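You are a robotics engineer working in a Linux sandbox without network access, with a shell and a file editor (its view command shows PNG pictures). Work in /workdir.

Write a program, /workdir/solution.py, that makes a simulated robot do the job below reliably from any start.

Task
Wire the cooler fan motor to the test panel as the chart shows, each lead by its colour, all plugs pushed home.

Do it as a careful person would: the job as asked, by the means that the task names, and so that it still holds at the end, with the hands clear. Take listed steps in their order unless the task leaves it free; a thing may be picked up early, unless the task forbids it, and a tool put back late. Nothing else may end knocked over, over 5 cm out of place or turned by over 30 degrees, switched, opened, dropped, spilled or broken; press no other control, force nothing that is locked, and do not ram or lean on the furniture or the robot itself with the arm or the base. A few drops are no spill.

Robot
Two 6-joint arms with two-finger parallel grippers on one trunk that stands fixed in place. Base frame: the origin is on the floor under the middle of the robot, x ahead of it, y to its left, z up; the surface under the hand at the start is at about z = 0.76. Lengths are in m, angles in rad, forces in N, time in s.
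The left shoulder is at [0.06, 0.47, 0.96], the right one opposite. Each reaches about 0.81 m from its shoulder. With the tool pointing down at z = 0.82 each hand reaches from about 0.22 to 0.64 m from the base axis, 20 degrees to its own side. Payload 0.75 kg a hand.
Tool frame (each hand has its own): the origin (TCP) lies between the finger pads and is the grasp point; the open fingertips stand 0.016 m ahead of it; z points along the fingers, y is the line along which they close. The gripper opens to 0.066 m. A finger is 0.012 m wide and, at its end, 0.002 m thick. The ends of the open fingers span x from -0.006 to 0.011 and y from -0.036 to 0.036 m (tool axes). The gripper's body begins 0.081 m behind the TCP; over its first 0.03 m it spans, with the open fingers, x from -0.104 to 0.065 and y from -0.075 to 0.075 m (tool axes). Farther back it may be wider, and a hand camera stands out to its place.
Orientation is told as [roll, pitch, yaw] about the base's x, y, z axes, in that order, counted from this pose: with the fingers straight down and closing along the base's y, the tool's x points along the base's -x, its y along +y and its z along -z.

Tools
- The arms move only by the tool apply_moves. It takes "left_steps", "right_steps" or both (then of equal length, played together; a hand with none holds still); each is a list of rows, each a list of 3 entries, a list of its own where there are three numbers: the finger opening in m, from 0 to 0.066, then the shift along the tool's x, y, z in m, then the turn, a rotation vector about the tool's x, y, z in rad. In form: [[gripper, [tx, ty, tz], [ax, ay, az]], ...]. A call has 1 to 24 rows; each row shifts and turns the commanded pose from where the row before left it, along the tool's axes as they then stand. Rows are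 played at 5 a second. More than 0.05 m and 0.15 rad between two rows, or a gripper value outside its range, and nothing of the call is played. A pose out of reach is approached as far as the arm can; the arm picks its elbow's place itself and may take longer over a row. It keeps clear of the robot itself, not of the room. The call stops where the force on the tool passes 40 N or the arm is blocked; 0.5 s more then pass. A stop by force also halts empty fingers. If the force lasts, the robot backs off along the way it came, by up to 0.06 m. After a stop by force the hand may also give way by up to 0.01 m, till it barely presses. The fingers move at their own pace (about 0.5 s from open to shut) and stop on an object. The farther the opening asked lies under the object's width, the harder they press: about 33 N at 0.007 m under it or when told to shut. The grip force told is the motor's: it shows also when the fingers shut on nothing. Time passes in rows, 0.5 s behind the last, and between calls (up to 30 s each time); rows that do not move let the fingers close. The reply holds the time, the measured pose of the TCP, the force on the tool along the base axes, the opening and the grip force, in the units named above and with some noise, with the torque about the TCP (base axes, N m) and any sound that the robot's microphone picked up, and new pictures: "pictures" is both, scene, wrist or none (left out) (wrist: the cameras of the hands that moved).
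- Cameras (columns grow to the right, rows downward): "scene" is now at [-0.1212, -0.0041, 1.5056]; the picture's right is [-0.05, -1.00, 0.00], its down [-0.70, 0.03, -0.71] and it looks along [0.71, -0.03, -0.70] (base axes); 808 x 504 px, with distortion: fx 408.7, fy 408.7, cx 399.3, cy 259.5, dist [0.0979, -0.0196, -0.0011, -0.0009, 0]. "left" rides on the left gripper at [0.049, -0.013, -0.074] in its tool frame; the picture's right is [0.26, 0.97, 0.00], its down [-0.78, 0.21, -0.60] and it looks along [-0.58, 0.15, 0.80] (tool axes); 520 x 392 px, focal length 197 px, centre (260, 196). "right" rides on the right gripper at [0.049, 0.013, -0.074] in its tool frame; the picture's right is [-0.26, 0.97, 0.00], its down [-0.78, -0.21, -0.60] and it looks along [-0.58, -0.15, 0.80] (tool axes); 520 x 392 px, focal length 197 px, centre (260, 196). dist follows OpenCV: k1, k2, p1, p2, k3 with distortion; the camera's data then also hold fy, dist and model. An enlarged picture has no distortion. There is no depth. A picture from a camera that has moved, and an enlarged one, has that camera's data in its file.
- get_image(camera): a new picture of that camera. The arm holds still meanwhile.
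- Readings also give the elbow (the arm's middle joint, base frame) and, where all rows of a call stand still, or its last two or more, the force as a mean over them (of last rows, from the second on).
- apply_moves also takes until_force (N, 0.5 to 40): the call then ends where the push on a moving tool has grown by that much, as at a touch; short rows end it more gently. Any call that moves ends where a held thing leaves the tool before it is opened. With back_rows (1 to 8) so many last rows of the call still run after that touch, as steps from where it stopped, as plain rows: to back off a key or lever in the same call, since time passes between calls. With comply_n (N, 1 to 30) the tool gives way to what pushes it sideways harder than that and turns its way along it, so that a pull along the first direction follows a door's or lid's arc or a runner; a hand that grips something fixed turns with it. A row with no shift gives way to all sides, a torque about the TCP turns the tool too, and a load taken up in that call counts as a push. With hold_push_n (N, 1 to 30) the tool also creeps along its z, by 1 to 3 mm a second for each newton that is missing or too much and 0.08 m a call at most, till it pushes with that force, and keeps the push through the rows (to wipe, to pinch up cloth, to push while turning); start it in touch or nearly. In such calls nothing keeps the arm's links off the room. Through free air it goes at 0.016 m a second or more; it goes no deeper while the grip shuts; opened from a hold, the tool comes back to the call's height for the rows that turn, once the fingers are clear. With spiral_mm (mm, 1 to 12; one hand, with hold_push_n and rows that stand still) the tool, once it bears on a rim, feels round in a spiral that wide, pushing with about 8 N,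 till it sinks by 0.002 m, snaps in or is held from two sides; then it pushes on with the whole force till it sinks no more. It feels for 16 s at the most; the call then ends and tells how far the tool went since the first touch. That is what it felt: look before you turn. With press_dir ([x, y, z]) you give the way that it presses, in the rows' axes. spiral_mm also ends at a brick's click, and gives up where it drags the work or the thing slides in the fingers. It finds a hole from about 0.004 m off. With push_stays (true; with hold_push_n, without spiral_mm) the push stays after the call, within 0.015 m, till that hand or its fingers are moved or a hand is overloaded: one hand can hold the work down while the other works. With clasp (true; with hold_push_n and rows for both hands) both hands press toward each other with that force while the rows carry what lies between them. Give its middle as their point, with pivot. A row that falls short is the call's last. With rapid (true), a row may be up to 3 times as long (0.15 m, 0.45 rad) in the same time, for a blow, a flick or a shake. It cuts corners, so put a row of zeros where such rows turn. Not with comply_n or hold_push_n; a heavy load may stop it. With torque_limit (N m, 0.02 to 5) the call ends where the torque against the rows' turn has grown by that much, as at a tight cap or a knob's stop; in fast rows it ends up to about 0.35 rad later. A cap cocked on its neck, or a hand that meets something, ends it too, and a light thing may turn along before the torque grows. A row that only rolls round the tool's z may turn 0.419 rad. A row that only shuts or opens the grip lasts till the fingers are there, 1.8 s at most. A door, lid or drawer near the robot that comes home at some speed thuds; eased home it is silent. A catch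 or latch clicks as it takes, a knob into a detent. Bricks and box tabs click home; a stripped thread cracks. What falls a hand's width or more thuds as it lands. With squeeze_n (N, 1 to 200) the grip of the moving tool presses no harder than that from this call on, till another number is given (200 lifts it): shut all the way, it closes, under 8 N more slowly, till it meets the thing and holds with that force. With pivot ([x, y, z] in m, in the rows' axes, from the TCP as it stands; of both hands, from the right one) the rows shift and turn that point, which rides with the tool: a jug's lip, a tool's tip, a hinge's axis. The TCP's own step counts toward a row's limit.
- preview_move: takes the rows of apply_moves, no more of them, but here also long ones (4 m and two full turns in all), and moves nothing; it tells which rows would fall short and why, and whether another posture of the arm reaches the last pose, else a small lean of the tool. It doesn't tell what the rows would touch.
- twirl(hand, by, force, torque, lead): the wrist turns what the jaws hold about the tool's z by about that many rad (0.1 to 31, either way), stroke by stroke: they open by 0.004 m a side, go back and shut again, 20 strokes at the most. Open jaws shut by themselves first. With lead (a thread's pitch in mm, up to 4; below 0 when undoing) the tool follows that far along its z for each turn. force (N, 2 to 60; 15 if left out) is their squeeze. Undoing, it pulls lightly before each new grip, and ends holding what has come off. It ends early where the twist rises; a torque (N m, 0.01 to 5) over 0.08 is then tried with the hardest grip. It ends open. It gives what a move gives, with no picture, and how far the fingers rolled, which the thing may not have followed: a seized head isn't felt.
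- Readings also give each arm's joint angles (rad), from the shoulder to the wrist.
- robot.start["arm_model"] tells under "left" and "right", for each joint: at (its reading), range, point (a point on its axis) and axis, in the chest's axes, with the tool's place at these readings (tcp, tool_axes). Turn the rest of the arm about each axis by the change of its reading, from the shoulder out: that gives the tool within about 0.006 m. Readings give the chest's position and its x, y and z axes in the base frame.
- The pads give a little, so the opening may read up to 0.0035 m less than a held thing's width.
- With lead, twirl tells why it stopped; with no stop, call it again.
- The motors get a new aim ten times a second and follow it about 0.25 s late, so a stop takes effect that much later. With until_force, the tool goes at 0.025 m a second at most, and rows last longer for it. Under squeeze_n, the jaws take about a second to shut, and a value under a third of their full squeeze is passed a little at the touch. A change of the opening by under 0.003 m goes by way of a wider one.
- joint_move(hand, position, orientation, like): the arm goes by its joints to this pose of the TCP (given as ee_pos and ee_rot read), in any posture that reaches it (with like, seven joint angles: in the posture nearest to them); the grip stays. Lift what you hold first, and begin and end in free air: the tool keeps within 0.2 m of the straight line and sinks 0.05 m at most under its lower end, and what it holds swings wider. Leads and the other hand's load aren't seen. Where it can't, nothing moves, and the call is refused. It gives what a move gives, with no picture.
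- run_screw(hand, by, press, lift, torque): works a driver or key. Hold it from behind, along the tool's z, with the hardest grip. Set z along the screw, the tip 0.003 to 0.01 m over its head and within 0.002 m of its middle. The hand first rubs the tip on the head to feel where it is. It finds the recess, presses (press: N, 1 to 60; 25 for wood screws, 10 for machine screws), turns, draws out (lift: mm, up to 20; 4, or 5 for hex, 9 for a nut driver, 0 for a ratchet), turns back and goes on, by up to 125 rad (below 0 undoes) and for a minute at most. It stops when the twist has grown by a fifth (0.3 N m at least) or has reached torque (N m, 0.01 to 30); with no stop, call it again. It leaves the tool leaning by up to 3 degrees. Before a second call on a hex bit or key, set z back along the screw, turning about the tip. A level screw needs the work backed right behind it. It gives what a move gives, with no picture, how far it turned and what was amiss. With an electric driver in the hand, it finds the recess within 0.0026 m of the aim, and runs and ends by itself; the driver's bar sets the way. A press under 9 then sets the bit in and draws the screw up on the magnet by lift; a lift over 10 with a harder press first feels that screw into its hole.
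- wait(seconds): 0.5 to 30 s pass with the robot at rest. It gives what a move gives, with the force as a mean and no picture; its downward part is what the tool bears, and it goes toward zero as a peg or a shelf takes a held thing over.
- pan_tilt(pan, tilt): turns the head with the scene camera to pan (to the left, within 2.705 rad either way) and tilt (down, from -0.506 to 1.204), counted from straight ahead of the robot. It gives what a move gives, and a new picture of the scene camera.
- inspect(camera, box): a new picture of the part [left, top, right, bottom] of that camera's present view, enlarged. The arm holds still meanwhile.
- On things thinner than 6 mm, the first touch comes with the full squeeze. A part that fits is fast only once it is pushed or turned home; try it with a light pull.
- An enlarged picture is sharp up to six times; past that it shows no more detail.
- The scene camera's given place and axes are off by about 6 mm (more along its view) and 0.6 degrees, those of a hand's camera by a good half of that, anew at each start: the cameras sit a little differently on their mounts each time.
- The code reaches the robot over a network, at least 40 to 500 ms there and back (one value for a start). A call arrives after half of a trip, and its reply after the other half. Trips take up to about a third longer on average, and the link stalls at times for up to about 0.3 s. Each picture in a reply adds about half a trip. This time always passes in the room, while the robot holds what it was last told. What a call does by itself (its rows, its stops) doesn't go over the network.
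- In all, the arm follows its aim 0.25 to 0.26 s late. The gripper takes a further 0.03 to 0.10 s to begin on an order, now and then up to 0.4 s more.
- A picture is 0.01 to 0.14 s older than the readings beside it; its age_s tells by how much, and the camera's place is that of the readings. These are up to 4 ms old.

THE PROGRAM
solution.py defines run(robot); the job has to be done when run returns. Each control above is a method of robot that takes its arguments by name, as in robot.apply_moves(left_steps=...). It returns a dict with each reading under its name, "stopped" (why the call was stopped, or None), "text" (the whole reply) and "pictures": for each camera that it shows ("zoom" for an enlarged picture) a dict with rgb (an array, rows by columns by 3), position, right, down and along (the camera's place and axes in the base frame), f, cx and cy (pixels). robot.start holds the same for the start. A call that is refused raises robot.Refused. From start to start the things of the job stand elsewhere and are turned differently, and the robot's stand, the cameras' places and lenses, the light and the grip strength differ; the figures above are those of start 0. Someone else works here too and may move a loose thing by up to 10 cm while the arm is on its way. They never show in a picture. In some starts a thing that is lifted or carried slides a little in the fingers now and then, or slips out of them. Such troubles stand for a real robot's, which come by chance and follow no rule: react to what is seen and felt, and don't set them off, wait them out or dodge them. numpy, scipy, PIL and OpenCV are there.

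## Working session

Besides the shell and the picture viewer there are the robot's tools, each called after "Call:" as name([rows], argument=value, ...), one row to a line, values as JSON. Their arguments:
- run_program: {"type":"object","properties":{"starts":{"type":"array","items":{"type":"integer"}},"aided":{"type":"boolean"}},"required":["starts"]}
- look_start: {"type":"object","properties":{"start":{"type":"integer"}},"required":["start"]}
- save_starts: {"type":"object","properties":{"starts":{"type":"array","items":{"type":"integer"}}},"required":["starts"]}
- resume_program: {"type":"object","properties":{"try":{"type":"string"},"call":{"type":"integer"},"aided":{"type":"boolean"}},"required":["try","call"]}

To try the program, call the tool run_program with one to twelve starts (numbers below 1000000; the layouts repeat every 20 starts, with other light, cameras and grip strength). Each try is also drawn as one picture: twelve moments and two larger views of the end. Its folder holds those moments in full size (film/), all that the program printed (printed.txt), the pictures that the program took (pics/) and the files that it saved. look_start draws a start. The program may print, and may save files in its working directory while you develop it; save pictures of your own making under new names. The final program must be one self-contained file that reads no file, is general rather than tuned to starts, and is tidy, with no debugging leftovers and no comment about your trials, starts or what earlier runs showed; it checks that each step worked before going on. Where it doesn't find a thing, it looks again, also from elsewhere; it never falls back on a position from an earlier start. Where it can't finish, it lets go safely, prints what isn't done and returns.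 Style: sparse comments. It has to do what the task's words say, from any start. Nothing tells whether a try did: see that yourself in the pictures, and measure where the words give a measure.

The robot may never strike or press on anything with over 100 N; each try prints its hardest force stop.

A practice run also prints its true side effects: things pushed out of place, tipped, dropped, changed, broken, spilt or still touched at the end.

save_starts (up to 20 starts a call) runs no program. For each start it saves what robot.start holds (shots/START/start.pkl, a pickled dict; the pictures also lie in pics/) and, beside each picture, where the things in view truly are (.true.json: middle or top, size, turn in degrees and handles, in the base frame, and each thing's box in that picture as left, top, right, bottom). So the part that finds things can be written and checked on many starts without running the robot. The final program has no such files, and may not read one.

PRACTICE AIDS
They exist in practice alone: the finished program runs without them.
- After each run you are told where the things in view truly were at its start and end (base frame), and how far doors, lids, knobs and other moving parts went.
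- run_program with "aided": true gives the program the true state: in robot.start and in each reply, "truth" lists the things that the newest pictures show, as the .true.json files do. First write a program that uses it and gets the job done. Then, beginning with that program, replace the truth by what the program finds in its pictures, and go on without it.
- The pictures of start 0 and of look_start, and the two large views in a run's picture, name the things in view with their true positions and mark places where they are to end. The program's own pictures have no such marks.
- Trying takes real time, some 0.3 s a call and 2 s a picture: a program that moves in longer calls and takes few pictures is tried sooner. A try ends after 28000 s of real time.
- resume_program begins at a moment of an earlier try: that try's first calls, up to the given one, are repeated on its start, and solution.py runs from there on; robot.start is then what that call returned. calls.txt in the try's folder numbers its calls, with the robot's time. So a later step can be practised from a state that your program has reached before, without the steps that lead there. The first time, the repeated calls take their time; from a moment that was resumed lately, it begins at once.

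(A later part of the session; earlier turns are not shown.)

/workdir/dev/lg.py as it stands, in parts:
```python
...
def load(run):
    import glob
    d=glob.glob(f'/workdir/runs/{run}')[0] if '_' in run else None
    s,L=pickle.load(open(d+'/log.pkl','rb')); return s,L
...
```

Call:
run_program(starts=[81,82,80,87,88,91,92,97,98,99], aided=true)

```text
start 81: the program ran to its end; ended at 815 s after 497 calls; force stops 0; side effects: none; picture: runs/019_start81/film.png
truly, at the start (base frame, m): red test lead middle [0.325, -0.432, 0.763]; red banana plug middle [0.281, -0.346, 0.766], turned 12.0 degrees; red banana plug middle [0.324, -0.336, 0.766], turned 12.0 degrees; yellow test lead middle [0.333, 0.343, 0.762]; yellow banana plug middle [0.296, 0.206, 0.766], turned -7.0 degrees; yellow banana plug middle [0.34, 0.201, 0.766], turned -7.0 degrees; blue test lead middle [0.454, 0.316, 0.762]; blue banana plug middle [0.439, 0.195, 0.766], turned 2.0 degrees; blue banana plug middle [0.483, 0.198, 0.766], turned 2.0 degrees; black test lead middle [0.45, -0.462, 0.763]; black banana plug middle [0.425, -0.358, 0.766], turned 1.0 degrees; black banana plug middle [0.469, -0.357, 0.766], turned 1.0 degrees; cooler fan motor middle [0.385, 0.053, 0.843], turned -88.0 degrees; wiring chart middle [0.466, -0.174, 0.926], turned -96.0 degrees; fan test panel middle [0.446, -0.172, 0.797], turned -96.0 degrees; green motor cover middle [0.625, 0.025, 0.778], turned 90.0 degrees
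truly, at the end (base frame, m): red test lead middle [0.272, -0.241, 0.787]; red banana plug middle [0.366, -0.228, 0.802], turned -91.0 degrees; red banana plug middle [0.362, -0.27, 0.802], turned 94.0 degrees; yellow test lead middle [0.248, -0.049, 0.761]; yellow banana plug middle [0.37, -0.186, 0.802], turned -96.0 degrees; yellow banana plug middle [0.346, 0.096, 0.802], turned 110.0 degrees; blue test lead middle [0.257, -0.047, 0.772]; blue banana plug middle [0.373, -0.144, 0.802], turned -96.0 degrees; blue banana plug middle [0.348, 0.056, 0.802], turned 110.0 degrees; black test lead middle [0.268, -0.033, 0.778]; black banana plug middle [0.349, 0.016, 0.802], turned 92.0 degrees; black banana plug middle [0.382, -0.061, 0.802], turned 84.0 degrees; wiring chart middle [0.466, -0.174, 0.926], turned -95.0 degrees; binding thread reel middle [0.555, -0.48, 0.785], turned 90.0 degrees; oil can middle [0.55, -0.61, 0.853], turned 90.0 degrees; fan test panel middle [0.447, -0.172, 0.797], turned -95.0 degrees
the yellow plug did not go into RUN

start 82: the program ran to its end; ended at 737 s after 422 calls; force stops 1, the hardest at 40 N; side effects: none; picture: runs/019_start82/film.png
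truly, at the start (base frame, m): red test lead middle [0.25, -0.328, 0.763]; red banana plug middle [0.247, -0.231, 0.766], turned -13.0 degrees; red banana plug middle [0.29, -0.24, 0.766], turned -13.0 degrees; yellow test lead middle [0.249, 0.434, 0.762]; yellow banana plug middle [0.243, 0.293, 0.766], turned 6.0 degrees; yellow banana plug middle [0.286, 0.298, 0.766], turned 6.0 degrees; blue test lead middle [0.401, 0.42, 0.762]; blue banana plug middle [0.411, 0.299, 0.766], turned 14.0 degrees; blue banana plug middle [0.453, 0.31, 0.766], turned 14.0 degrees; black test lead middle [0.453, -0.386, 0.763]; black banana plug middle [0.387, -0.303, 0.766], turned 26.0 degrees; black banana plug middle [0.426, -0.284, 0.766], turned 26.0 degrees; wiring chart middle [0.41, -0.084, 0.926], turned -90.0 degrees; cooler fan motor middle [0.376, 0.146, 0.843], turned -88.0 degrees; fan test panel middle [0.391, -0.084, 0.797], turned -90.0 degrees; green motor cover middle [0.575, 0.125, 0.778], turned 90.0 degrees
truly, at the end (base frame, m): red test lead middle [0.251, -0.199, 0.785]; red banana plug middle [0.335, -0.156, 0.802], turned 83.0 degrees; red banana plug middle [0.34, -0.198, 0.802], turned 97.0 degrees; yellow test lead middle [0.219, 0.033, 0.773]; yellow banana plug middle [0.328, -0.114, 0.802], turned -84.0 degrees; yellow banana plug middle [0.333, 0.184, 0.802], turned -169.0 degrees; blue test lead middle [0.227, 0.035, 0.777]; blue banana plug middle [0.324, -0.073, 0.802], turned -90.0 degrees; blue banana plug middle [0.334, 0.144, 0.802], turned 137.0 degrees; black test lead middle [0.227, 0.059, 0.78]; black banana plug middle [0.336, 0.104, 0.802], turned -62.0 degrees; black banana plug middle [0.314, 0.01, 0.802], turned 95.0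 degrees; oil can middle [0.501, -0.512, 0.853], turned 90.0 degrees; binding thread reel middle [0.505, -0.38, 0.785], turned 90.0 degrees; wiring chart middle [0.42, -0.083, 0.926], turned -83.0 degrees; cooler fan motor middle [0.412, 0.147, 0.843], turned -88.0 degrees

start 80: the program ran to its end; ended at 649 s after 460 calls; force stops 0; side effects: none; picture: runs/019_start80/film.png
truly, at the start (base frame, m): red test lead middle [0.353, -0.424, 0.763]; red banana plug middle [0.338, -0.328, 0.766], turned -6.0 degrees; red banana plug middle [0.382, -0.332, 0.766], turned -6.0 degrees; yellow test lead middle [0.369, 0.282, 0.762]; yellow banana plug middle [0.346, 0.143, 0.766], turned -1.0 degrees; yellow banana plug middle [0.39, 0.142, 0.766], turned -1.0 degrees; blue test lead middle [0.505, 0.413, 0.762]; blue banana plug middle [0.441, 0.31, 0.766], turned -22.0 degrees; blue banana plug middle [0.482, 0.294, 0.766], turned -22.0 degrees; black test lead middle [0.549, -0.407, 0.763]; black banana plug middle [0.541, -0.301, 0.766], turned -8.0 degrees; black banana plug middle [0.584, -0.306, 0.766], turned -8.0 degrees; wiring chart middle [0.535, -0.118, 0.926], turned -89.0 degrees; cooler fan motor middle [0.495, 0.141, 0.843], turned -87.0 degrees; fan test panel middle [0.515, -0.119, 0.797], turned -89.0 degrees; binding thread reel middle [0.605, -0.43, 0.785], turned 90.0 degrees
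truly, at the end (base frame, m): red test lead middle [0.333, -0.185, 0.786]; red banana plug middle [0.426, -0.169, 0.802], turned -89.0 degrees; red banana plug middle [0.424, -0.211, 0.802], turned 62.0 degrees; yellow test lead middle [0.33, 0.024, 0.779]; yellow banana plug middle [0.415, 0.176, 0.802], turned 129.0 degrees; yellow banana plug middle [0.431, -0.127, 0.802], turned -95.0 degrees; blue test lead middle [0.322, 0.023, 0.777]; blue banana plug middle [0.433, -0.085, 0.802], turned -103.0 degrees; blue banana plug middle [0.417, 0.136, 0.802], turned 97.0 degrees; black test lead middle [0.33, 0.04, 0.784]; black banana plug middle [0.419, 0.096, 0.802], turned 146.0 degrees; black banana plug middle [0.44, -0.002, 0.802], turned 85.0 degrees; oil can middle [0.6, -0.56, 0.853], turned 90.0 degrees; binding thread reel middle [0.605, -0.43, 0.785], turned 90.0 degrees; wiring chart middle [0.527, -0.114, 0.926], turned -94.0 degrees
the yellow plug sits badly in the fingers

start 87: the program ran to its end; ended at 555 s after 338 calls; force stops 0; side effects: none; picture: runs/019_start87/film.png
truly, at the start (base frame, m): red test lead middle [0.385, -0.371, 0.763]; red banana plug middle [0.366, -0.276, 0.766], turned -4.0 degrees; red banana plug middle [0.41, -0.277, 0.766], turned -4.0 degrees; yellow test lead middle [0.417, 0.366, 0.762]; yellow banana plug middle [0.354, 0.239, 0.766], turned -19.0 degrees; yellow banana plug middle [0.396, 0.226, 0.766], turned -19.0 degrees; blue test lead middle [0.537, 0.437, 0.762]; blue banana plug middle [0.473, 0.333, 0.766], turned -22.0 degrees; blue banana plug middle [0.514, 0.317, 0.766], turned -22.0 degrees; black test lead middle [0.562, -0.366, 0.763]; black banana plug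 middle [0.578, -0.261, 0.766], turned -22.0 degrees; black banana plug middle [0.619, -0.276, 0.766], turned -22.0 degrees; wiring chart middle [0.503, -0.039, 0.926], turned -78.0 degrees; fan test panel middle [0.484, -0.043, 0.797], turned -78.0 degrees; cooler fan motor middle [0.502, 0.198, 0.843], turned -98.0 degrees
truly, at the end (base frame, m): red test lead middle [0.337, -0.16, 0.785]; red banana plug middle [0.423, -0.12, 0.802], turned -74.0 degrees; red banana plug middle [0.432, -0.161, 0.801], turned -69.0 degrees; yellow test lead middle [0.343, 0.086, 0.783]; yellow banana plug middle [0.43, 0.248, 0.802], turned 165.0 degrees; yellow banana plug middle [0.415, -0.078, 0.802], turned -79.0 degrees; blue test lead middle [0.322, 0.089, 0.777]; blue banana plug middle [0.405, -0.037, 0.802], turned -103.0 degrees; blue banana plug middle [0.425, 0.209, 0.802], turned -99.0 degrees; black test lead middle [0.321, 0.114, 0.785]; black banana plug middle [0.389, 0.045, 0.802], turned 100.0 degrees; black banana plug middle [0.42, 0.169, 0.802], turned 83.0 degrees; oil can middle [0.6, -0.51, 0.853], turned 90.0 degrees; cooler fan motor middle [0.502, 0.198, 0.843], turned -98.0 degrees

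start 88: the program ran to its end; ended at 693 s after 397 calls; force stops 0; side effects: thread reel tipped; thread reel was pushed out of place; picture: runs/019_start88/film.png
truly, at the start (base frame, m): red test lead middle [0.4, -0.41, 0.763]; red banana plug middle [0.335, -0.338, 0.766], turned 28.0 degrees; red banana plug middle [0.373, -0.316, 0.766], turned 28.0 degrees; yellow test lead middle [0.397, 0.283, 0.762]; yellow banana plug middle [0.349, 0.15, 0.766], turned -12.0 degrees; yellow banana plug middle [0.392, 0.142, 0.766], turned -12.0 degrees; blue test lead middle [0.459, 0.415, 0.762]; blue banana plug middle [0.462, 0.294, 0.766], turned 11.0 degrees; blue banana plug middle [0.505, 0.303, 0.766], turned 11.0 degrees; black test lead middle [0.619, -0.447, 0.763]; black banana plug middle [0.546, -0.369, 0.766], turned 29.0 degrees; black banana plug middle [0.584, -0.347, 0.766], turned 29.0 degrees; wiring chart middle [0.553, -0.096, 0.926], turned -89.0 degrees; cooler fan motor middle [0.525, 0.148, 0.843], turned -95.0 degrees; fan test panel middle [0.534, -0.096, 0.797], turned -89.0 degrees
truly, at the end (base frame, m): red test lead middle [0.369, -0.185, 0.784]; red banana plug middle [0.461, -0.161, 0.802], turned 2.0 degrees; red banana plug middle [0.462, -0.203, 0.801], turned -81.0 degrees; yellow test lead middle [0.352, 0.049, 0.794]; yellow banana plug middle [0.459, -0.119, 0.802], turned -81.0 degrees; yellow banana plug middle [0.451, 0.194, 0.802], turned 101.0 degrees; blue test lead middle [0.366, 0.054, 0.792]; blue banana plug middle [0.458, -0.077, 0.802], turned -77.0 degrees; blue banana plug middle [0.447, 0.154, 0.802], turned -95.0 degrees; black test lead middle [0.349, 0.062, 0.792]; black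 banana plug middle [0.443, 0.114, 0.802], turned 161.0 degrees; black banana plug middle [0.456, 0.007, 0.802], turned 90.0 degrees; binding thread reel middle [0.425, -0.332, 0.777], turned -42.0 degrees; oil can middle [0.598, -0.556, 0.853], turned 112.0 degrees
the fingers came down on something
the right arm cannot reach there
the right arm cannot reach there

start 91: the program ran to its end; ended at 753 s after 454 calls; force stops 0; side effects: none; picture: runs/019_start91/film.png
truly, at the start (base frame, m): red test lead middle [0.333, -0.4, 0.763]; red banana plug middle [0.279, -0.319, 0.766], turned 19.0 degrees; red banana plug middle [0.32, -0.304, 0.766], turned 19.0 degrees; yellow test lead middle [0.298, 0.283, 0.762]; yellow banana plug middle [0.273, 0.144, 0.766], turned -2.0 degrees; yellow banana plug middle [0.317, 0.143, 0.766], turned -2.0 degrees; blue test lead middle [0.451, 0.412, 0.762]; blue banana plug middle [0.387, 0.308, 0.766], turned -22.0 degrees; blue banana plug middle [0.428, 0.292, 0.766], turned -22.0 degrees; black test lead middle [0.556, -0.427, 0.763]; black banana plug middle [0.487, -0.347, 0.766], turned 27.0 degrees; black banana plug middle [0.525, -0.326, 0.766], turned 27.0 degrees; cooler fan motor middle [0.442, 0.109, 0.843], turned -86.0 degrees; wiring chart middle [0.497, -0.129, 0.926], turned -89.0 degrees; fan test panel middle [0.478, -0.13, 0.797], turned -89.0 degrees; green motor cover middle [0.625, 0.075, 0.778], turned 90.0 degrees
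truly, at the end (base frame, m): red test lead middle [0.312, -0.217, 0.786]; red banana plug middle [0.404, -0.194, 0.802], turned -86.0 degrees; red banana plug middle [0.404, -0.236, 0.802], turned -86.0 degrees; yellow test lead middle [0.289, -0.015, 0.781]; yellow banana plug middle [0.364, 0.138, 0.802], turned -147.0 degrees; yellow banana plug middle [0.403, -0.152, 0.802], turned -90.0 degrees; blue test lead middle [0.279, -0.012, 0.783]; blue banana plug middle [0.402, -0.11, 0.802], turned -90.0 degrees; blue banana plug middle [0.366, 0.099, 0.802], turned 122.0 degrees; black test lead middle [0.295, 0.002, 0.787]; black banana plug middle [0.401, -0.026, 0.802], turned -88.0 degrees; black banana plug middle [0.372, 0.059, 0.802], turned 97.0 degrees; oil can middle [0.55, -0.56, 0.853], turned 90.0 degrees; binding thread reel middle [0.555, -0.43, 0.785], turned 90.0 degrees; wiring chart middle [0.497, -0.129, 0.926], turned -89.0 degrees
the fingers came down on something

start 92: the program ran to its end; ended at 800 s after 550 calls; force stops 0; side effects: none; picture: runs/019_start92/film.png
truly, at the start (base frame, m): red test lead middle [0.364, -0.352, 0.763]; red banana plug middle [0.321, -0.265, 0.766], turned 12.0 degrees; red banana plug middle [0.363, -0.255, 0.766], turned 12.0 degrees; yellow test lead middle [0.34, 0.46, 0.762]; yellow banana plug middle [0.376, 0.323, 0.766], turned 23.0 degrees; yellow banana plug middle [0.416, 0.341, 0.766], turned 23.0 degrees; blue test lead middle [0.53, 0.47, 0.762]; blue banana plug middle [0.497, 0.353, 0.766], turned -6.0 degrees; blue banana plug middle [0.541, 0.349, 0.766], turned -6.0 degrees; black test lead middle [0.493, -0.353, 0.763]; black banana plug middle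 [0.528, -0.252, 0.766], turned -32.0 degrees; black banana plug middle [0.565, -0.275, 0.766], turned -32.0 degrees; cooler fan motor middle [0.507, 0.198, 0.843], turned -89.0 degrees; wiring chart middle [0.532, -0.057, 0.926], turned -95.0 degrees; fan test panel middle [0.513, -0.055, 0.797], turned -95.0 degrees; green motor cover middle [0.675, 0.125, 0.778], turned 90.0 degrees
truly, at the end (base frame, m): red test lead middle [0.338, -0.123, 0.786]; red banana plug middle [0.433, -0.111, 0.802], turned 65.0 degrees; red banana plug middle [0.428, -0.152, 0.802], turned 33.0 degrees; yellow test lead middle [0.339, 0.109, 0.787]; yellow banana plug middle [0.436, -0.069, 0.802], turned -95.0 degrees; yellow banana plug middle [0.429, 0.236, 0.802], turned 91.0 degrees; blue test lead middle [0.331, 0.085, 0.779]; blue banana plug middle [0.44, -0.027, 0.802], turned 87.0 degrees; blue banana plug middle [0.43, 0.196, 0.802], turned -89.0 degrees; black test lead middle [0.34, 0.102, 0.783]; black banana plug middle [0.432, 0.156, 0.802], turned 100.0 degrees; black banana plug middle [0.448, 0.057, 0.802], turned 84.0 degrees; oil can middle [0.6, -0.51, 0.853], turned 90.0 degrees; cooler fan motor middle [0.508, 0.198, 0.843], turned -89.0 degrees; binding thread reel middle [0.605, -0.38, 0.785], turned 90.0 degrees
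truly, parts that move: grey motor shaft turns from 0 (shut) to 360 (open) degrees: 0.1 at the start, 0.1 to 0.1 on the way, 0.1 at the end
the fingers did not close on the yellow plug alone
the yellow plug sits badly in the fingers
the fingers came down on something

start 97: the program ran to its end; ended at 543 s after 354 calls; force stops 0; side effects: none; picture: runs/019_start97/film.png
truly, at the start (base frame, m): red test lead middle [0.324, -0.373, 0.763]; red banana plug middle [0.336, -0.276, 0.766], turned -22.0 degrees; red banana plug middle [0.377, -0.292, 0.766], turned -22.0 degrees; yellow test lead middle [0.321, 0.364, 0.762]; yellow banana plug middle [0.278, 0.229, 0.766], turned -10.0 degrees; yellow banana plug middle [0.321, 0.223, 0.766], turned -10.0 degrees; blue test lead middle [0.506, 0.48, 0.762]; blue banana plug middle [0.465, 0.366, 0.766], turned -10.0 degrees; blue banana plug middle [0.509, 0.359, 0.766], turned -10.0 degrees; black test lead middle [0.498, -0.39, 0.763]; black banana plug middle [0.433, -0.311, 0.766], turned 34.0 degrees; black banana plug middle [0.469, -0.286, 0.766], turned 35.0 degrees; cooler fan motor middle [0.467, 0.201, 0.843], turned -95.0 degrees; wiring chart middle [0.503, -0.048, 0.926], turned -89.0 degrees; fan test panel middle [0.483, -0.048, 0.797], turned -89.0 degrees; green motor cover middle [0.625, 0.125, 0.778], turned 90.0 degrees
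truly, at the end (base frame, m): red test lead middle [0.317, -0.136, 0.787]; red banana plug middle [0.409, -0.112, 0.802], turned 80.0 degrees; red banana plug middle [0.41, -0.154, 0.802], turned 96.0 degrees; yellow test lead middle [0.299, 0.097, 0.795]; yellow banana plug middle [0.409, -0.07, 0.802], turned -89.0 degrees; yellow banana plug middle [0.393, 0.247, 0.802], turned 117.0 degrees; blue test lead middle [0.304, 0.102, 0.793]; blue banana plug middle [0.408, -0.028, 0.802], turned -90.0 degrees; blue banana plug middle [0.39, 0.207, 0.802], turned -94.0 degrees; black test lead middle [0.298, 0.103, 0.79]; black banana plug middle [0.386, 0.167, 0.802], turned -95.0 degrees; black banana plug middle [0.407, 0.056, 0.802], turned 90.0 degrees; oil can middle [0.55, -0.51, 0.853], turned 90.0 degrees; cooler fan motor middle [0.467, 0.201, 0.843], turned -94.0 degrees; binding thread reel middle [0.555, -0.38, 0.785], turned 90.0 degrees
truly, parts that move: grey motor shaft turns from 0 (shut) to 360 (open) degrees: 0.1 at the start, 0.1 to 0.1 on the way, 0.1 at the end

start 98: the program ran to its end; ended at 630 s after 402 calls; force stops 0; side effects: none; picture: runs/019_start98/film.png
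truly, at the start (base frame, m): red test lead middle [0.326, -0.393, 0.763]; red banana plug middle [0.293, -0.302, 0.766], turned 5.0 degrees; red banana plug middle [0.337, -0.297, 0.766], turned 5.0 degrees; yellow test lead middle [0.283, 0.378, 0.762]; yellow banana plug middle [0.265, 0.238, 0.766], turned 1.0 degrees; yellow banana plug middle [0.309, 0.239, 0.766], turned 1.0 degrees; blue test lead middle [0.455, 0.385, 0.762]; blue banana plug middle [0.408, 0.273, 0.766], turned -13.0 degrees; blue banana plug middle [0.451, 0.264, 0.766], turned -13.0 degrees; black test lead middle [0.429, -0.448, 0.763]; black banana plug middle [0.438, -0.342, 0.766], turned -18.0 degrees; black banana plug middle [0.48, -0.355, 0.766], turned -18.0 degrees; wiring chart middle [0.473, -0.094, 0.926], turned -98.0 degrees; cooler fan motor middle [0.458, 0.153, 0.843], turned -89.0 degrees; fan test panel middle [0.454, -0.091, 0.797], turned -98.0 degrees; green motor cover middle [0.625, 0.075, 0.778], turned 90.0 degrees
truly, at the end (base frame, m): red test lead middle [0.276, -0.151, 0.785]; red banana plug middle [0.37, -0.143, 0.802], turned 23.0 degrees; red banana plug middle [0.365, -0.185, 0.802], turned 46.0 degrees; yellow test lead middle [0.268, 0.054, 0.777]; yellow banana plug middle [0.377, -0.101, 0.802], turned -5.0 degrees; yellow banana plug middle [0.38, 0.192, 0.802], turned -137.0 degrees; blue test lead middle [0.327, 0.07, 0.793]; blue banana plug middle [0.382, -0.06, 0.802], turned -100.0 degrees; blue banana plug middle [0.382, 0.152, 0.802], turned -91.0 degrees; black test lead middle [0.288, 0.068, 0.782]; black banana plug middle [0.382, 0.112, 0.802], turned -107.0 degrees; black banana plug middle [0.394, 0.023, 0.802], turned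 81.0 degrees; oil can middle [0.55, -0.56, 0.853], turned 90.0 degrees; binding thread reel middle [0.555, -0.43, 0.785], turned 90.0 degrees; wiring chart middle [0.473, -0.094, 0.926], turned -98.0 degrees; cooler fan motor middle [0.459, 0.153, 0.843], turned -89.0 degrees
the fingers did not close on the blue plug alone

start 99: the program ran to its end; ended at 528 s after 349 calls; force stops 0; side effects: none; picture: runs/019_start99/film.png
truly, at the start (base frame, m): red test lead middle [0.344, -0.341, 0.763]; red banana plug middle [0.295, -0.257, 0.766], turned 16.0 degrees; red banana plug middle [0.337, -0.244, 0.766], turned 16.0 degrees; yellow test lead middle [0.332, 0.362, 0.762]; yellow banana plug middle [0.318, 0.223, 0.766], turned -2.0 degrees; yellow banana plug middle [0.362, 0.223, 0.766], turned -1.0 degrees; blue test lead middle [0.434, 0.435, 0.762]; blue banana plug middle [0.367, 0.334, 0.766], turned -23.0 degrees; blue banana plug middle [0.407, 0.316, 0.766], turned -24.0 degrees; black test lead middle [0.448, -0.373, 0.763]; black banana plug middle [0.46, -0.267, 0.766], turned -19.0 degrees; black banana plug middle [0.502, -0.281, 0.766], turned -19.0 degrees; wiring chart middle [0.458, -0.086, 0.926], turned -93.0 degrees; fan test panel middle [0.438, -0.085, 0.797], turned -93.0 degrees; cooler fan motor middle [0.459, 0.148, 0.843], turned -86.0 degrees; binding thread reel middle [0.555, -0.38, 0.785], turned 90.0 degrees
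truly, at the end (base frame, m): red test lead middle [0.266, -0.159, 0.785]; red banana plug middle [0.36, -0.144, 0.802], turned 65.0 degrees; red banana plug middle [0.357, -0.186, 0.801], turned 74.0 degrees; yellow test lead middle [0.258, 0.041, 0.766]; yellow banana plug middle [0.362, -0.102, 0.802], turned -94.0 degrees; yellow banana plug middle [0.378, 0.182, 0.802], turned -114.0 degrees; blue test lead middle [0.268, 0.046, 0.774]; blue banana plug middle [0.364, -0.06, 0.802], turned -171.0 degrees; blue banana plug middle [0.381, 0.143, 0.802], turned 140.0 degrees; black test lead middle [0.277, 0.069, 0.781]; black banana plug middle [0.385, 0.103, 0.802], turned -94.0 degrees; black banana plug middle [0.368, 0.024, 0.802], turned 85.0 degrees; oil can middle [0.55, -0.51, 0.853], turned 90.0 degrees; binding thread reel middle [0.555, -0.38, 0.785], turned 90.0 degrees; wiring chart middle [0.458, -0.086, 0.926], turned -93.0 degrees
```

```bash
cd /workdir; cp -r src src_019; cat dev/ts.sh; for s in 80 81 82 87 88 91 92 97 98 99; do echo == $s; grep -h "SETBACK\|! stopped.*\(blocked\|passed its\)\|push .*False" runs/019_start$s/trace.txt | cut -c1-140 | awk '!/SETBACK/ || !seen[$1]++'; done
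```

```text
#!/bin/sh
# short trace: ts.sh run from to
awk -v a=${2:-20} -v b=${3:-99999} '$1+0>=a && $1+0<=b' /workdir/runs/$1/trace.txt | grep -v "  locate\|fingertip\|force on the tool changed\|choose\|  tip \[\|held_plug\|fit_disc\|sight\|audit\|> look\|> insert\|None snap\|  approach (\|loose_plugs\|TRUTH\|PEEK \(lifted\|hanging\|waiting\|above\|down\)\|> recover\|  spot (\|socketed" | grep -v "\(pick\|insert\|hang\|unplug\) SETBACK" | sed 's/(view, [a-z]*, Plug([^)]*))//; s/touch_down ([a-z]*, \[[^]]*\], R)/td/; s/Plan(//; s/Plug(//; s/  */ /g; s/\[ /[/g' | cut -c1-${W:-110}
== 80
  85   push (left, OUT, -0.6981, 0.0003) -> False
 114   ! stopped in row 2 (left hand): the arm was blocked; the commanded pose is now the measured one None 
 115   push (left, OUT, -0.6981, 0.0008) -> False
 132   push (left, OUT, -0.6981, -0.0010) -> False
 140   push (left, OUT, -0.6981, 0.0020) -> False
 167   ! stopped in row 2 (left hand): the arm was blocked; the commanded pose is now the measured one None 
 168   push (left, OUT, -0.6981, -0.0020) -> False
 171   insert SETBACK the yellow plug sits badly in the fingers
== 81
  47   push (left, RUN, 0.0000, 0.0003) -> False
  60   push (left, RUN, 0.0000, 0.0008) -> False
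  77   push (left, RUN, 0.0000, -0.0010) -> False
  92   push (left, RUN, 0.0000, 0.0020) -> False
 109   push (left, RUN, 0.0000, -0.0020) -> False
 126   push (left, RUN, 0.0000, 0.0003) -> False
 127   insert SETBACK the yellow plug did not go into RUN
== 82
 217   push (right, N, 0.1745, 0.0003) -> False
 416   ! stopped in row 2 (right hand): the force on the tool passed its limit at 40 N (the readings are from after the None 
== 87
== 88
  72   pick SETBACK the fingers came down on something
 215   hang SETBACK the right arm cannot reach there
 292   push (left, COM, 0.0000, 0.0003) -> False
== 91
  56   push (left, RUN, 0.0000, 0.0003) -> False
 176   pick SETBACK the fingers came down on something
 349   push (left, N, -0.1745, 0.0003) -> False
== 92
  99   regrip SETBACK the fingers did not close on the yellow plug alone
 150   insert SETBACK the yellow plug sits badly in the fingers
 200   pick SETBACK the fingers came down on something
 314   push (left, 2.5 uF, -0.1745, 0.0003) -> False
 331   push (left, 2.5 uF, -0.1745, 0.0008) -> False
 348   push (left, 2.5 uF, -0.1745, -0.0010) -> False
 482   push (right, IN, 0.0000, 0.0003) -> False
== 97
== 98
 153   pick SETBACK the fingers did not close on the blue plug alone
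 273   push (left, COM, 0.0000, 0.0003) -> False
 289   push (left, COM, 0.0000, 0.0008) -> False
== 99
 132   push (left, START, 0.0000, 0.0003) -> False
```

View /workdir/runs/019_start88/film.png

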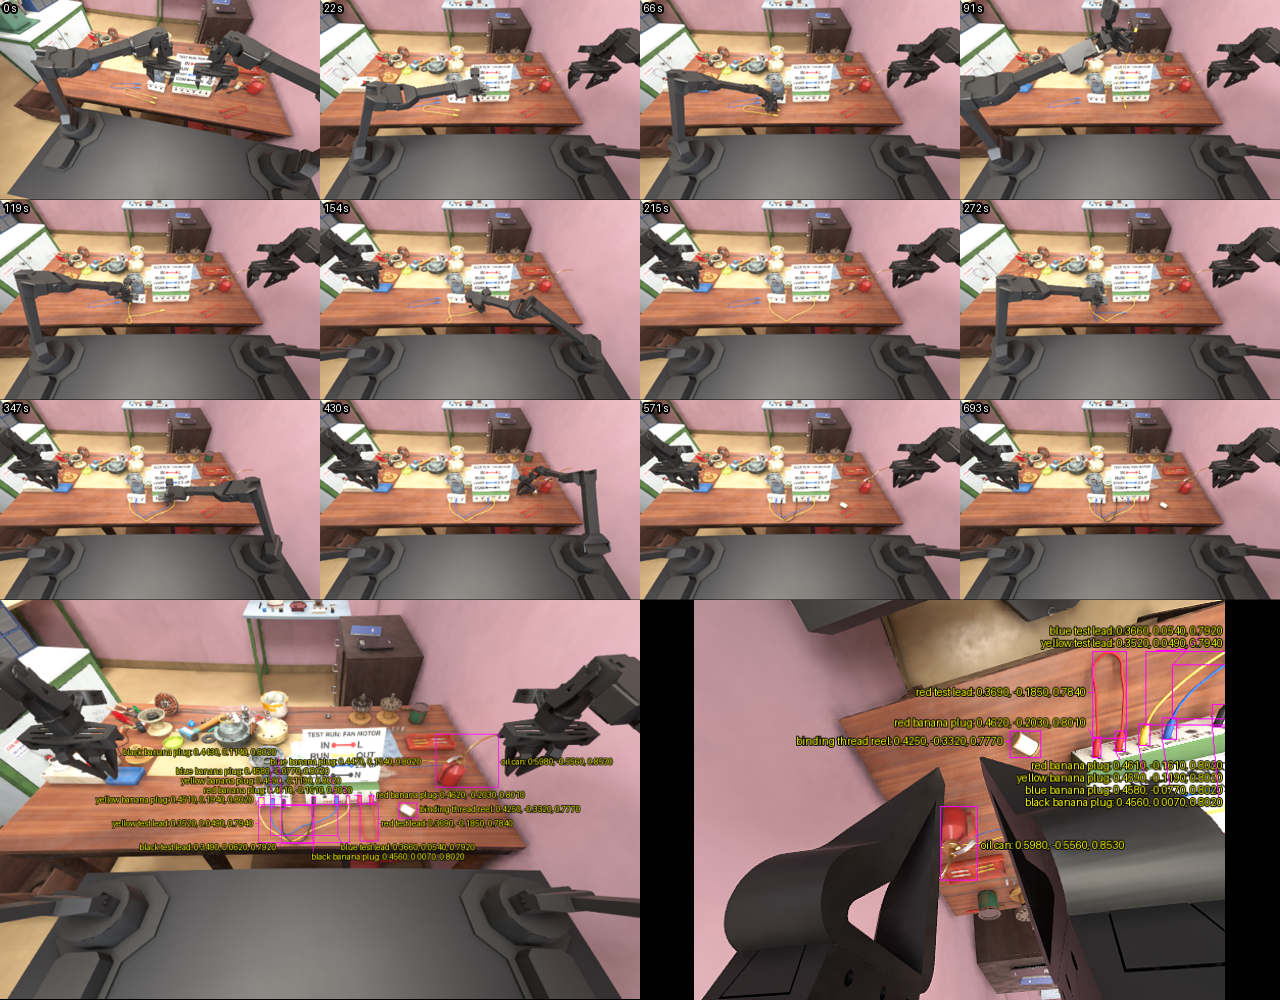

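```bash
cd /workdir; W=170 dev/ts.sh 019_start88 195 260; python3 - <<'EOF'
import pickle,numpy as np
s,l=pickle.load(open('/workdir/runs/019_start88/log.pkl','rb'))
last={}
for i,(n,k,r) in enumerate(l):
    if isinstance(r,str): continue
    for t in r.get('truth',[]):
        if t['name'] in('binding thread reel','oil can'):
            key=(tuple(t['centre']),t.get('yaw'),t.get('tilt'))
            if last.get(t['name'])!=key: print(i+1,t['name'],key,t.get('size')); last[t['name']]=key
for i in range(200,226):
    n,k,r=l[i]
    if isinstance(r,str): print(i+1,r);continue
    if n=='apply_moves': print(i+1,n,len(k.get('right_steps',[])),r['right_ee_pos'],np.round(r['right_ee_rot'],2),r['right_gripper_width'],r['right_force'],r['clock'],r.get('heard'))
    else: print(i+1,n,k.get('camera'))
EOF
cat dev/lg.py
```

```text
 199 push (right, 2.5 uF, 0.0000, 0.0003) -> True
 205 next_lead () -> black
 205 > pick (black, 1.8 right t26 s0 [580.8 -353. 765.9],[-0.51 0.86 0. ],0.97) N))
 212 td -> 0.0031
 215 > hang (right, black, N, 0)
 215 > lay (right, black)
 219 td -> 0.0134
 226 next_lead () -> black
 226 > pick (black, 1.5 right t31 s0 [540. -321.9 765.9],[-0.41 0.91 0. ],0.98) N))
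 231 td -> 0.0001
 234 > hang (right, black, N, 0)
 258 > regrip (right, N)
2 oil can ((0.6, -0.561, 0.853), 90.0, 0) [0.186, 0.078, 0.186]
2 binding thread reel ((0.605, -0.43, 0.785), 90.0, 0) [0.034, 0.034, 0.05]
216 binding thread reel ((0.555, -0.445, 0.779), 91.0, 96) [0.034, 0.034, 0.05]
216 oil can ((0.595, -0.562, 0.854), 109.0, 4) [0.186, 0.078, 0.186]
217 oil can ((0.598, -0.563, 0.853), 109.0, 3) [0.186, 0.078, 0.186]
235 binding thread reel ((0.554, -0.445, 0.779), 91.0, 96) [0.034, 0.034, 0.05]
235 oil can ((0.597, -0.563, 0.853), 109.0, 3) [0.186, 0.078, 0.186]
236 binding thread reel ((0.425, -0.332, 0.777), -42.0, 90) [0.034, 0.034, 0.05]
236 oil can ((0.598, -0.556, 0.853), 112.0, 0) [0.186, 0.078, 0.186]
201 apply_moves 4 [0.4291, -0.0759, 0.8675] [ 0.   -0.42  0.04] 0.0198 [0.5, 0.5, -5.2] 365.6 None
202 apply_moves 16 [0.2897, -0.4405, 1.0992] [ 0.04 -0.03  0.05] 0.0198 [0.0, 0.9, -4.7] 369.7 None
203 inspect scene
204 inspect scene
205 inspect scene
206 apply_moves 13 [0.4412, -0.3962, 0.9729] [ 0.36 -0.05  1.08] 0.0258 [-9.0, -0.6, -1.2] 379.5 None
207 apply_moves 13 [0.5875, -0.3519, 0.85] [-0.04 -0.45  2.16] 0.0258 [-9.3, -0.7, 1.2] 382.9 None
208 inspect right
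209 apply_moves 4 [0.5894, -0.3552, 0.8057] [-0.04 -0.45  2.16] 0.0258 [1.4, 1.1, 3.7] 385.3 None
210 inspect right
211 apply_moves 4 [0.5869, -0.3557, 0.7844] [-0.03 -0.46  2.16] 0.0258 [10.1, 0.2, -3.7] 388.0 None
212 apply_moves 2 [0.5889, -0.3556, 0.7837] [-0.04 -0.45  2.16] 0.0258 [6.6, 0.0, -1.3] 389.5 None
213 apply_moves 1 [0.5882, -0.3554, 0.784] [-0.04 -0.46  2.16] 0.0096 [-3.5, 0.3, -1.8] 390.8 None
214 apply_moves 4 [0.5864, -0.3557, 0.8238] [-0.02 -0.46  2.15] 0.0096 [6.2, -0.2, -4.0] 392.4 None
215 inspect right
216 apply_moves 7 [0.5534, -0.3172, 0.8509] [-0.05 -0.45  2.14] 0.0096 [7.9, 0.5, -3.2] 397.0 None
217 apply_moves 6 [0.5481, -0.3155, 0.7986] [-0.04 -0.46  2.15] 0.0096 [6.7, 0.7, -3.8] 400.8 None
218 apply_moves 3 [0.5485, -0.3159, 0.7949] [-0.04 -0.46  2.15] 0.0096 [0.4, -0.4, -1.8] 402.4 None
219 apply_moves 3 [0.549, -0.3157, 0.794] [-0.04 -0.46  2.15] 0.0096 [2.1, -0.4, -0.3] 403.9 None
220 apply_moves 1 [0.5494, -0.3155, 0.7935] [-0.04 -0.46  2.15] 0.0258 [6.0, 0.6, -0.3] 405.1 None
221 apply_moves 4 [0.5536, -0.3268, 0.8455] [-0.03 -0.47  2.14] 0.0258 [0.4, 0.7, -4.7] 406.8 None
222 apply_moves 13 [0.3822, -0.3822, 1.0731] [ 0.1  -0.2   1.14] 0.0258 [8.6, 1.2, 3.3] 410.2 None
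223 apply_moves 13 [0.2938, -0.4354, 1.101] [ 0.01 -0.02  0.06] 0.0258 [-4.2, -0.3, -4.9] 413.7 None
224 inspect scene
225 inspect scene
226 inspect scene
import pickle,cv2,numpy as np,sys
def load(run):
    import glob
    d=glob.glob(f'/workdir/runs/{run}')[0] if '_' in run else None
    s,L=pickle.load(open(d+'/log.pkl','rb')); return s,L
def pic(L,i):
    p=list(L[i-1][2]['pictures'].values())[0]; return cv2.imdecode(p['rgb'],1)[:,:,::-1].copy()
def mont(ims,cols,w,out='/workdir/pics/a.png'):
    h=max(int(i.shape[0]*w/i.shape[1]) for i,_ in ims); T=[]
    for i,t in ims:
        c=np.zeros((h,w,3),np.uint8); j=cv2.resize(i,(w,int(i.shape[0]*w/i.shape[1])),interpolation=cv2.INTER_AREA); c[:j.shape[0]]=j; cv2.putText(c,str(t),(3,14),0,0.5,(0,255,0),1); T.append(c)
    while len(T)%cols: T.append(T[0]*0)
    cv2.imwrite(out,np.vstack([np.hstack(T[k:k+cols]) for k in range(0,len(T),cols)]))
if __name__=='__main__':
    cols,w=int(sys.argv[1]),int(sys.argv[2]); ims=[]
    for a in sys.argv[3:]:
        if '_' in a: s,L=load(a); name=a[9:]
        elif '-' in a:
            lo,hi=map(int,a.split('-')); ims+=[(pic(L,i),f'{name}:{i}') for i in range(lo,min(hi,len(L))+1) if not isinstance(L[i-1][2],str) and L[i-1][2]['pictures']]
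        else: ims.append((pic(L,int(a)),f'{name}:{a}'))
    mont(ims,cols,w)
```

```bash
cd /workdir; python3 dev/lg.py 2 700 019_start88 205 208 210 226; python3 - <<'EOF'
import pickle,numpy as np,json,glob
for n in range(20):
    TT={}; P=[]
    for f in glob.glob(f'/workdir/shots/{n}/pics/*true.json'):
        for t in json.load(open(f))['things']:
            TT[t['name']]=t
            if t['name']=='black banana plug' and t['centre'] not in [p['centre'] for p in P]: P.append(t)
    print(n,[(p['centre'][:2],p['yaw']) for p in P],TT.get('black test lead',{}).get('corners'),TT.get('binding thread reel',{}).get('centre'),TT.get('oil can',{}).get('centre'))
EOF
```

```text
0 [([0.541, -0.3], -8.0), ([0.584, -0.306], -8.0)] [[0.527, -0.469, 0.762], [0.559, -0.469, 0.762], [0.581, -0.33, 0.766], [0.538, -0.324, 0.766]] None None
1 [([0.425, -0.358], 1.0), ([0.469, -0.357], 1.0)] [[0.425, -0.382, 0.766], [0.437, -0.527, 0.762], [0.469, -0.522, 0.762], [0.469, -0.381, 0.766]] None None
2 [([0.387, -0.303], 26.0), ([0.426, -0.284], 26.0)] [[0.398, -0.325, 0.766], [0.47, -0.45, 0.762], [0.496, -0.433, 0.762], [0.437, -0.305, 0.766]] None None
3 [([0.371, -0.252], -24.0), ([0.411, -0.27], -24.0)] [[0.311, -0.411, 0.762], [0.341, -0.42, 0.762], [0.402, -0.292, 0.766], [0.361, -0.275, 0.766]] None None
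4 [([0.559, -0.369], 21.0), ([0.6, -0.353], 21.0)] [[0.568, -0.392, 0.766], [0.606, -0.527, 0.762], [0.638, -0.514, 0.762], [0.609, -0.376, 0.766]] None None
5 [([0.447, -0.308], -29.0), ([0.486, -0.328], -29.0)] [[0.375, -0.461, 0.762], [0.405, -0.472, 0.762], [0.474, -0.349, 0.766], [0.435, -0.329, 0.766]] None None
6 [([0.471, -0.24], 1.0), ([0.515, -0.238], 1.0)] [[0.472, -0.264, 0.766], [0.485, -0.408, 0.762], [0.516, -0.403, 0.762], [0.516, -0.262, 0.766]] [0.555, -0.38, 0.785] None
7 [([0.578, -0.261], -22.0), ([0.619, -0.276], -22.0)] [[0.526, -0.421, 0.762], [0.556, -0.429, 0.762], [0.61, -0.298, 0.766], [0.569, -0.283, 0.766]] None None
8 [([0.546, -0.369], 29.0), ([0.584, -0.347], 29.0)] [[0.558, -0.39, 0.766], [0.64, -0.51, 0.762], [0.665, -0.491, 0.762], [0.596, -0.367, 0.766]] [0.605, -0.43, 0.785] None
9 [([0.415, -0.347], -27.0), ([0.455, -0.367], -27.0)] [[0.347, -0.502, 0.762], [0.377, -0.513, 0.762], [0.444, -0.388, 0.766], [0.405, -0.369, 0.766]] None None
10 [([0.458, -0.357], -9.0), ([0.501, -0.363], -8.0)] [[0.423, -0.518, 0.762], [0.457, -0.523, 0.762], [0.498, -0.387, 0.766], [0.455, -0.381, 0.766]] None None
11 [([0.487, -0.347], 27.0), ([0.525, -0.326], 27.0)] [[0.498, -0.368, 0.766], [0.574, -0.491, 0.762], [0.6, -0.473, 0.762], [0.537, -0.347, 0.766]] None None
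12 [([0.527, -0.253], -32.0), ([0.565, -0.275], -32.0)] [[0.447, -0.401, 0.762], [0.475, -0.414, 0.762], [0.553, -0.296, 0.766], [0.515, -0.273, 0.766]] [0.605, -0.38, 0.785] None
13 [([0.364, -0.24], -8.0), ([0.407, -0.245], -8.0)] [[0.351, -0.408, 0.762], [0.382, -0.409, 0.762], [0.404, -0.269, 0.766], [0.361, -0.264, 0.766]] None None
14 [([0.376, -0.298], 8.0), ([0.42, -0.29], 9.0)] [[0.38, -0.322, 0.766], [0.412, -0.463, 0.762], [0.442, -0.454, 0.762], [0.424, -0.314, 0.766]] None None
15 [([0.498, -0.297], -11.0), ([0.541, -0.305], -11.0)] [[0.476, -0.465, 0.762], [0.508, -0.467, 0.762], [0.537, -0.329, 0.766], [0.494, -0.321, 0.766]] None None
16 [([0.402, -0.38], 23.0), ([0.442, -0.363], 23.0)] [[0.411, -0.402, 0.766], [0.461, -0.535, 0.762], [0.492, -0.521, 0.762], [0.451, -0.385, 0.766]] None None
17 [([0.433, -0.311], 34.0), ([0.469, -0.286], 35.0)] [[0.447, -0.331, 0.766], [0.501, -0.455, 0.762], [0.535, -0.437, 0.762], [0.483, -0.306, 0.766]] None None
18 [([0.438, -0.342], -18.0), ([0.48, -0.355], -18.0)] [[0.394, -0.501, 0.762], [0.427, -0.511, 0.762], [0.473, -0.378, 0.766], [0.431, -0.365, 0.766]] None None
19 [([0.46, -0.267], -19.0), ([0.502, -0.281], -19.0)] [[0.414, -0.43, 0.762], [0.445, -0.436, 0.762], [0.494, -0.303, 0.766], [0.452, -0.29, 0.766]] None None
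```

View /workdir/pics/a.png

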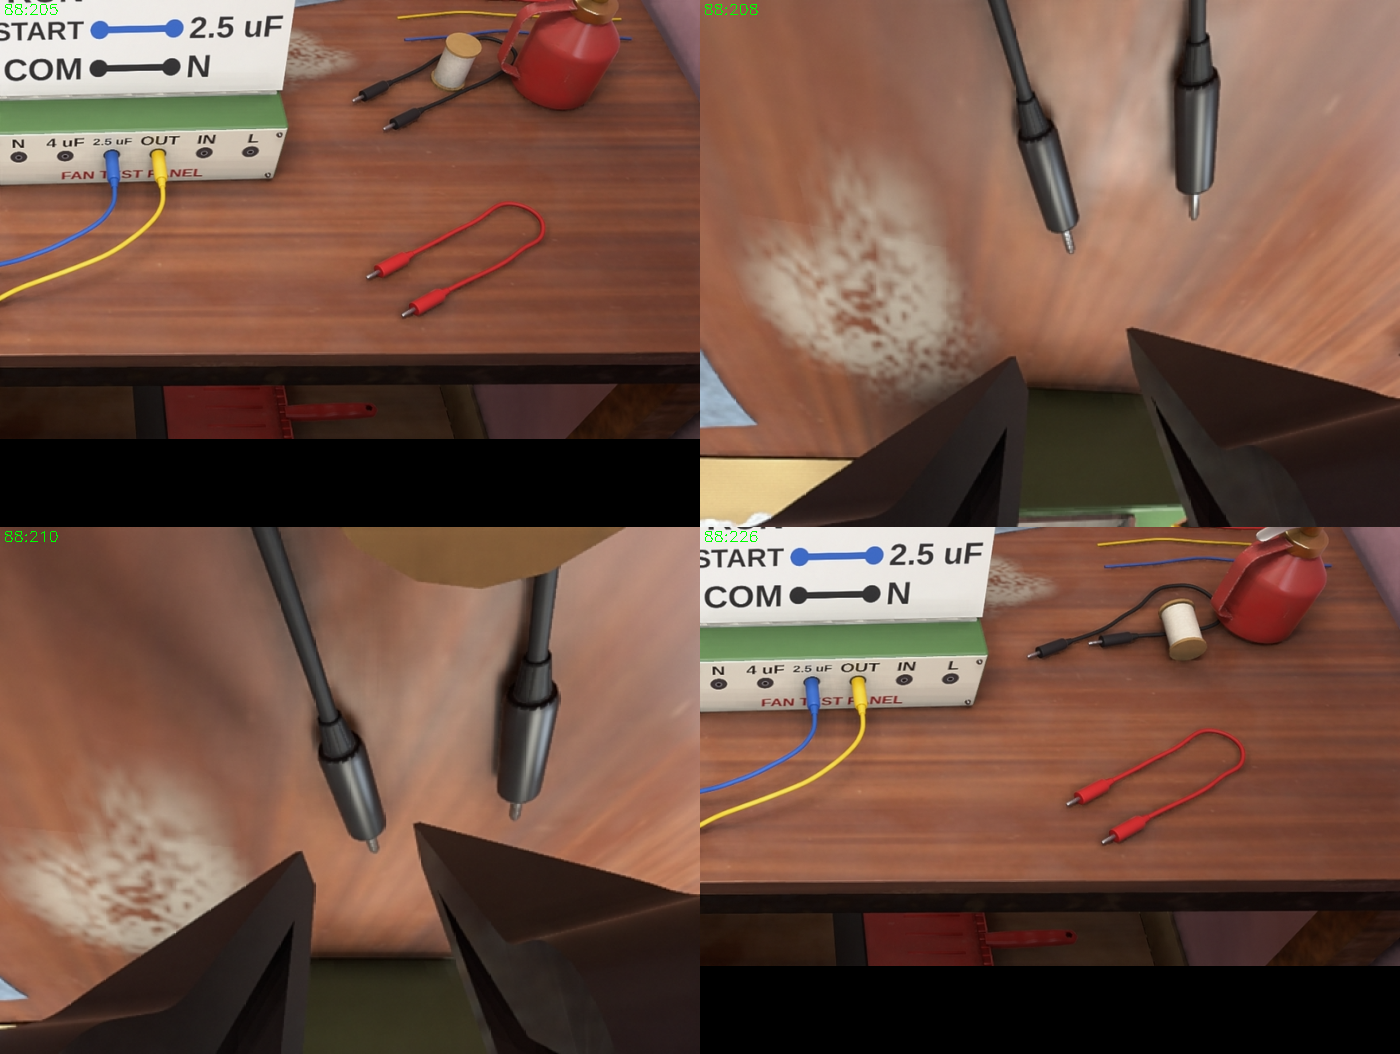

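```bash
cd /workdir; python3 - <<'EOF'
import pickle,numpy as np
s,l=pickle.load(open('/workdir/runs/019_start88/log.pkl','rb'))
print(s['arm_model']['right']['range'])
for i in (206,208,213,215,219,230,232,234,235): 
    r=l[i][2]; print(i+1,np.round(r['right_joint angles'],2),r['right_ee_pos'])
EOF
W=150 dev/tr.sh 019_start81 28 66 | cut -c1-150; cat dev/tr.sh
```

```text
[[-3.05433, 3.05433], [-1.81514, 1.22173], [0.0, 0.0], [0.03491, 3.10669], [-3.05433, 3.05433], [-1.8326, 2.19911], [-3.05433, 3.05433]]
207 [ 0.07  0.93  0.    0.85  0.41  1.56 -2.12] [0.5875, -0.3519, 0.85]
209 [ 0.07  1.    0.    0.86  0.41  1.48 -2.16] [0.5894, -0.3552, 0.8057]
214 [ 0.07  0.97  0.    0.86  0.41  1.53 -2.14] [0.5864, -0.3557, 0.8238]
216 [ 0.14  0.78  0.    1.13  0.44  1.4  -2.1 ] [0.5534, -0.3172, 0.8509]
220 [ 0.14  0.87  0.    1.17  0.45  1.3  -2.16] [0.5494, -0.3155, 0.7935]
231 [ 0.09  0.89  0.    1.22  0.55  1.27 -2.17] [0.5454, -0.325, 0.7807]
233 [ 0.09  0.81  0.    1.21  0.53  1.34 -2.11] [0.545, -0.3259, 0.8246]
235 [ 0.02  0.74  0.    1.02  0.51  1.6  -2.04] [0.5606, -0.3636, 0.9124]
236 [-0.12  0.28  0.    1.38  1.05  1.52 -1.71] [0.5184, -0.3497, 1.1059]
 28 touch_down (left, [0.3444 0.2086 0.7784], R) -> -0.0021
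 31 held_plug -> Plug([0.5 -0.5 10.6],[-0.96 -0. 0.27],1.00)
 31 approach (left, RUN) -> (0.0000, [1.2842 0.3888 1.8663 -0.6128 0.8726 1.7008])
 31 > hang (left, yellow, RUN, 0)
 38 > insert (left, yellow, RUN)
 38 approach (left, RUN) -> (0.0000, [1.2842 0.3888 1.8663 -0.6128 0.8726 1.7008])
 40 sight (view, 1) -> {COM,START,N}
 42 held_plug -> Plug([0. -0.4 10.5],[-0.95 -0. 0.3 ],1.00)
 42 disc [0.3212 0.0902 0.802 ] 0.0080) -> ([0.3212 0.0898 0.802 ], 0.7000)
 44 held_plug -> Plug([-1.1 -0.2 10.4],[-0.96 -0. 0.29],1.00)
 44 disc [0.3211 0.0903 0.802 ] 0.0040) -> ([0.3211 0.0906 0.802 ], 0.7500)
 46 tip [-6.9 4.1 -4.1] F [0.7 -1.1 -5.9] [91]
 47 tip [-7.1 4. -4. ] F [2.7 -7.9 -2.4] [90]
 47 push (left, RUN, 0.0000, 0.0003) -> False
 50 held_plug -> Plug([-0.2 -0.3 10.3],[-0.95 -0. 0.31],1.00)
 50 disc [0.3211 0.0903 0.802 ] 0.0080) -> ([0.3211 0.0901 0.8022], 0.7750)
 52 held_plug -> Plug([-0.1 -0. 10.5],[-0.95 -0. 0.3 ],1.00)
 52 disc [0.3213 0.0902 0.802 ] 0.0040) -> ([0.3213 0.0904 0.8016], 0.7500)
 54 tip [-7.3 3.5 -2.5] F [1.4 -0.9 -5.8] [91]
 55 tip [-4.4 0.6 2. ] F [-0.5 1.6 -3.9] [91]
 56 tip [-0.3 -0.3 4.2] F [-1.9 2. -3.2] [91]
 57 tip [0.3 -0.6 4.1] F [-2. 1.5 -1.3] [91]
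 58 tip [0.2 -2.2 4.1] F [-5.9 5.9 2.3] [91]
 59 tip [0.5 -3.8 3.5] F [-4.4 -2.7 3.1] [91]
 60 tip [0.3 -2.8 3.3] F [0.9 -1.4 -3.3] [91]
 60 push (left, RUN, 0.0000, 0.0008) -> False
 63 held_plug -> Plug([-0.6 0.1 11.1],[-0.96 -0. 0.3 ],1.00)
 63 disc [0.321 0.0902 0.802 ] 0.0080) -> ([0.321 0.09 0.802], 0.7000)
 65 held_plug -> Plug([-0.5 -0.1 10.9],[-0.96 -0. 0.29],1.00)
 65 disc [0.3211 0.0901 0.802 ] 0.0040) -> ([0.3211 0.0901 0.8021], 0.7500)
#!/bin/sh
# tr.sh run from to
awk -v a=${2:-20} -v b=${3:-99999} '$1+0>=a && $1+0<=b' /workdir/runs/$1/trace.txt | grep -v "  locate\|fingertip\|  spot (\|force on the tool changed\|choose" | sed 's/(view, [a-z]*, Plug([^)]*))//; s/fit_disc (view, \(\[[^]]*\]\), \[[^]]*\],/disc \1/; s/(view, view, view)//; s/  */ /g; s/\[ /[/g' | cut -c1-${W:-130}
```

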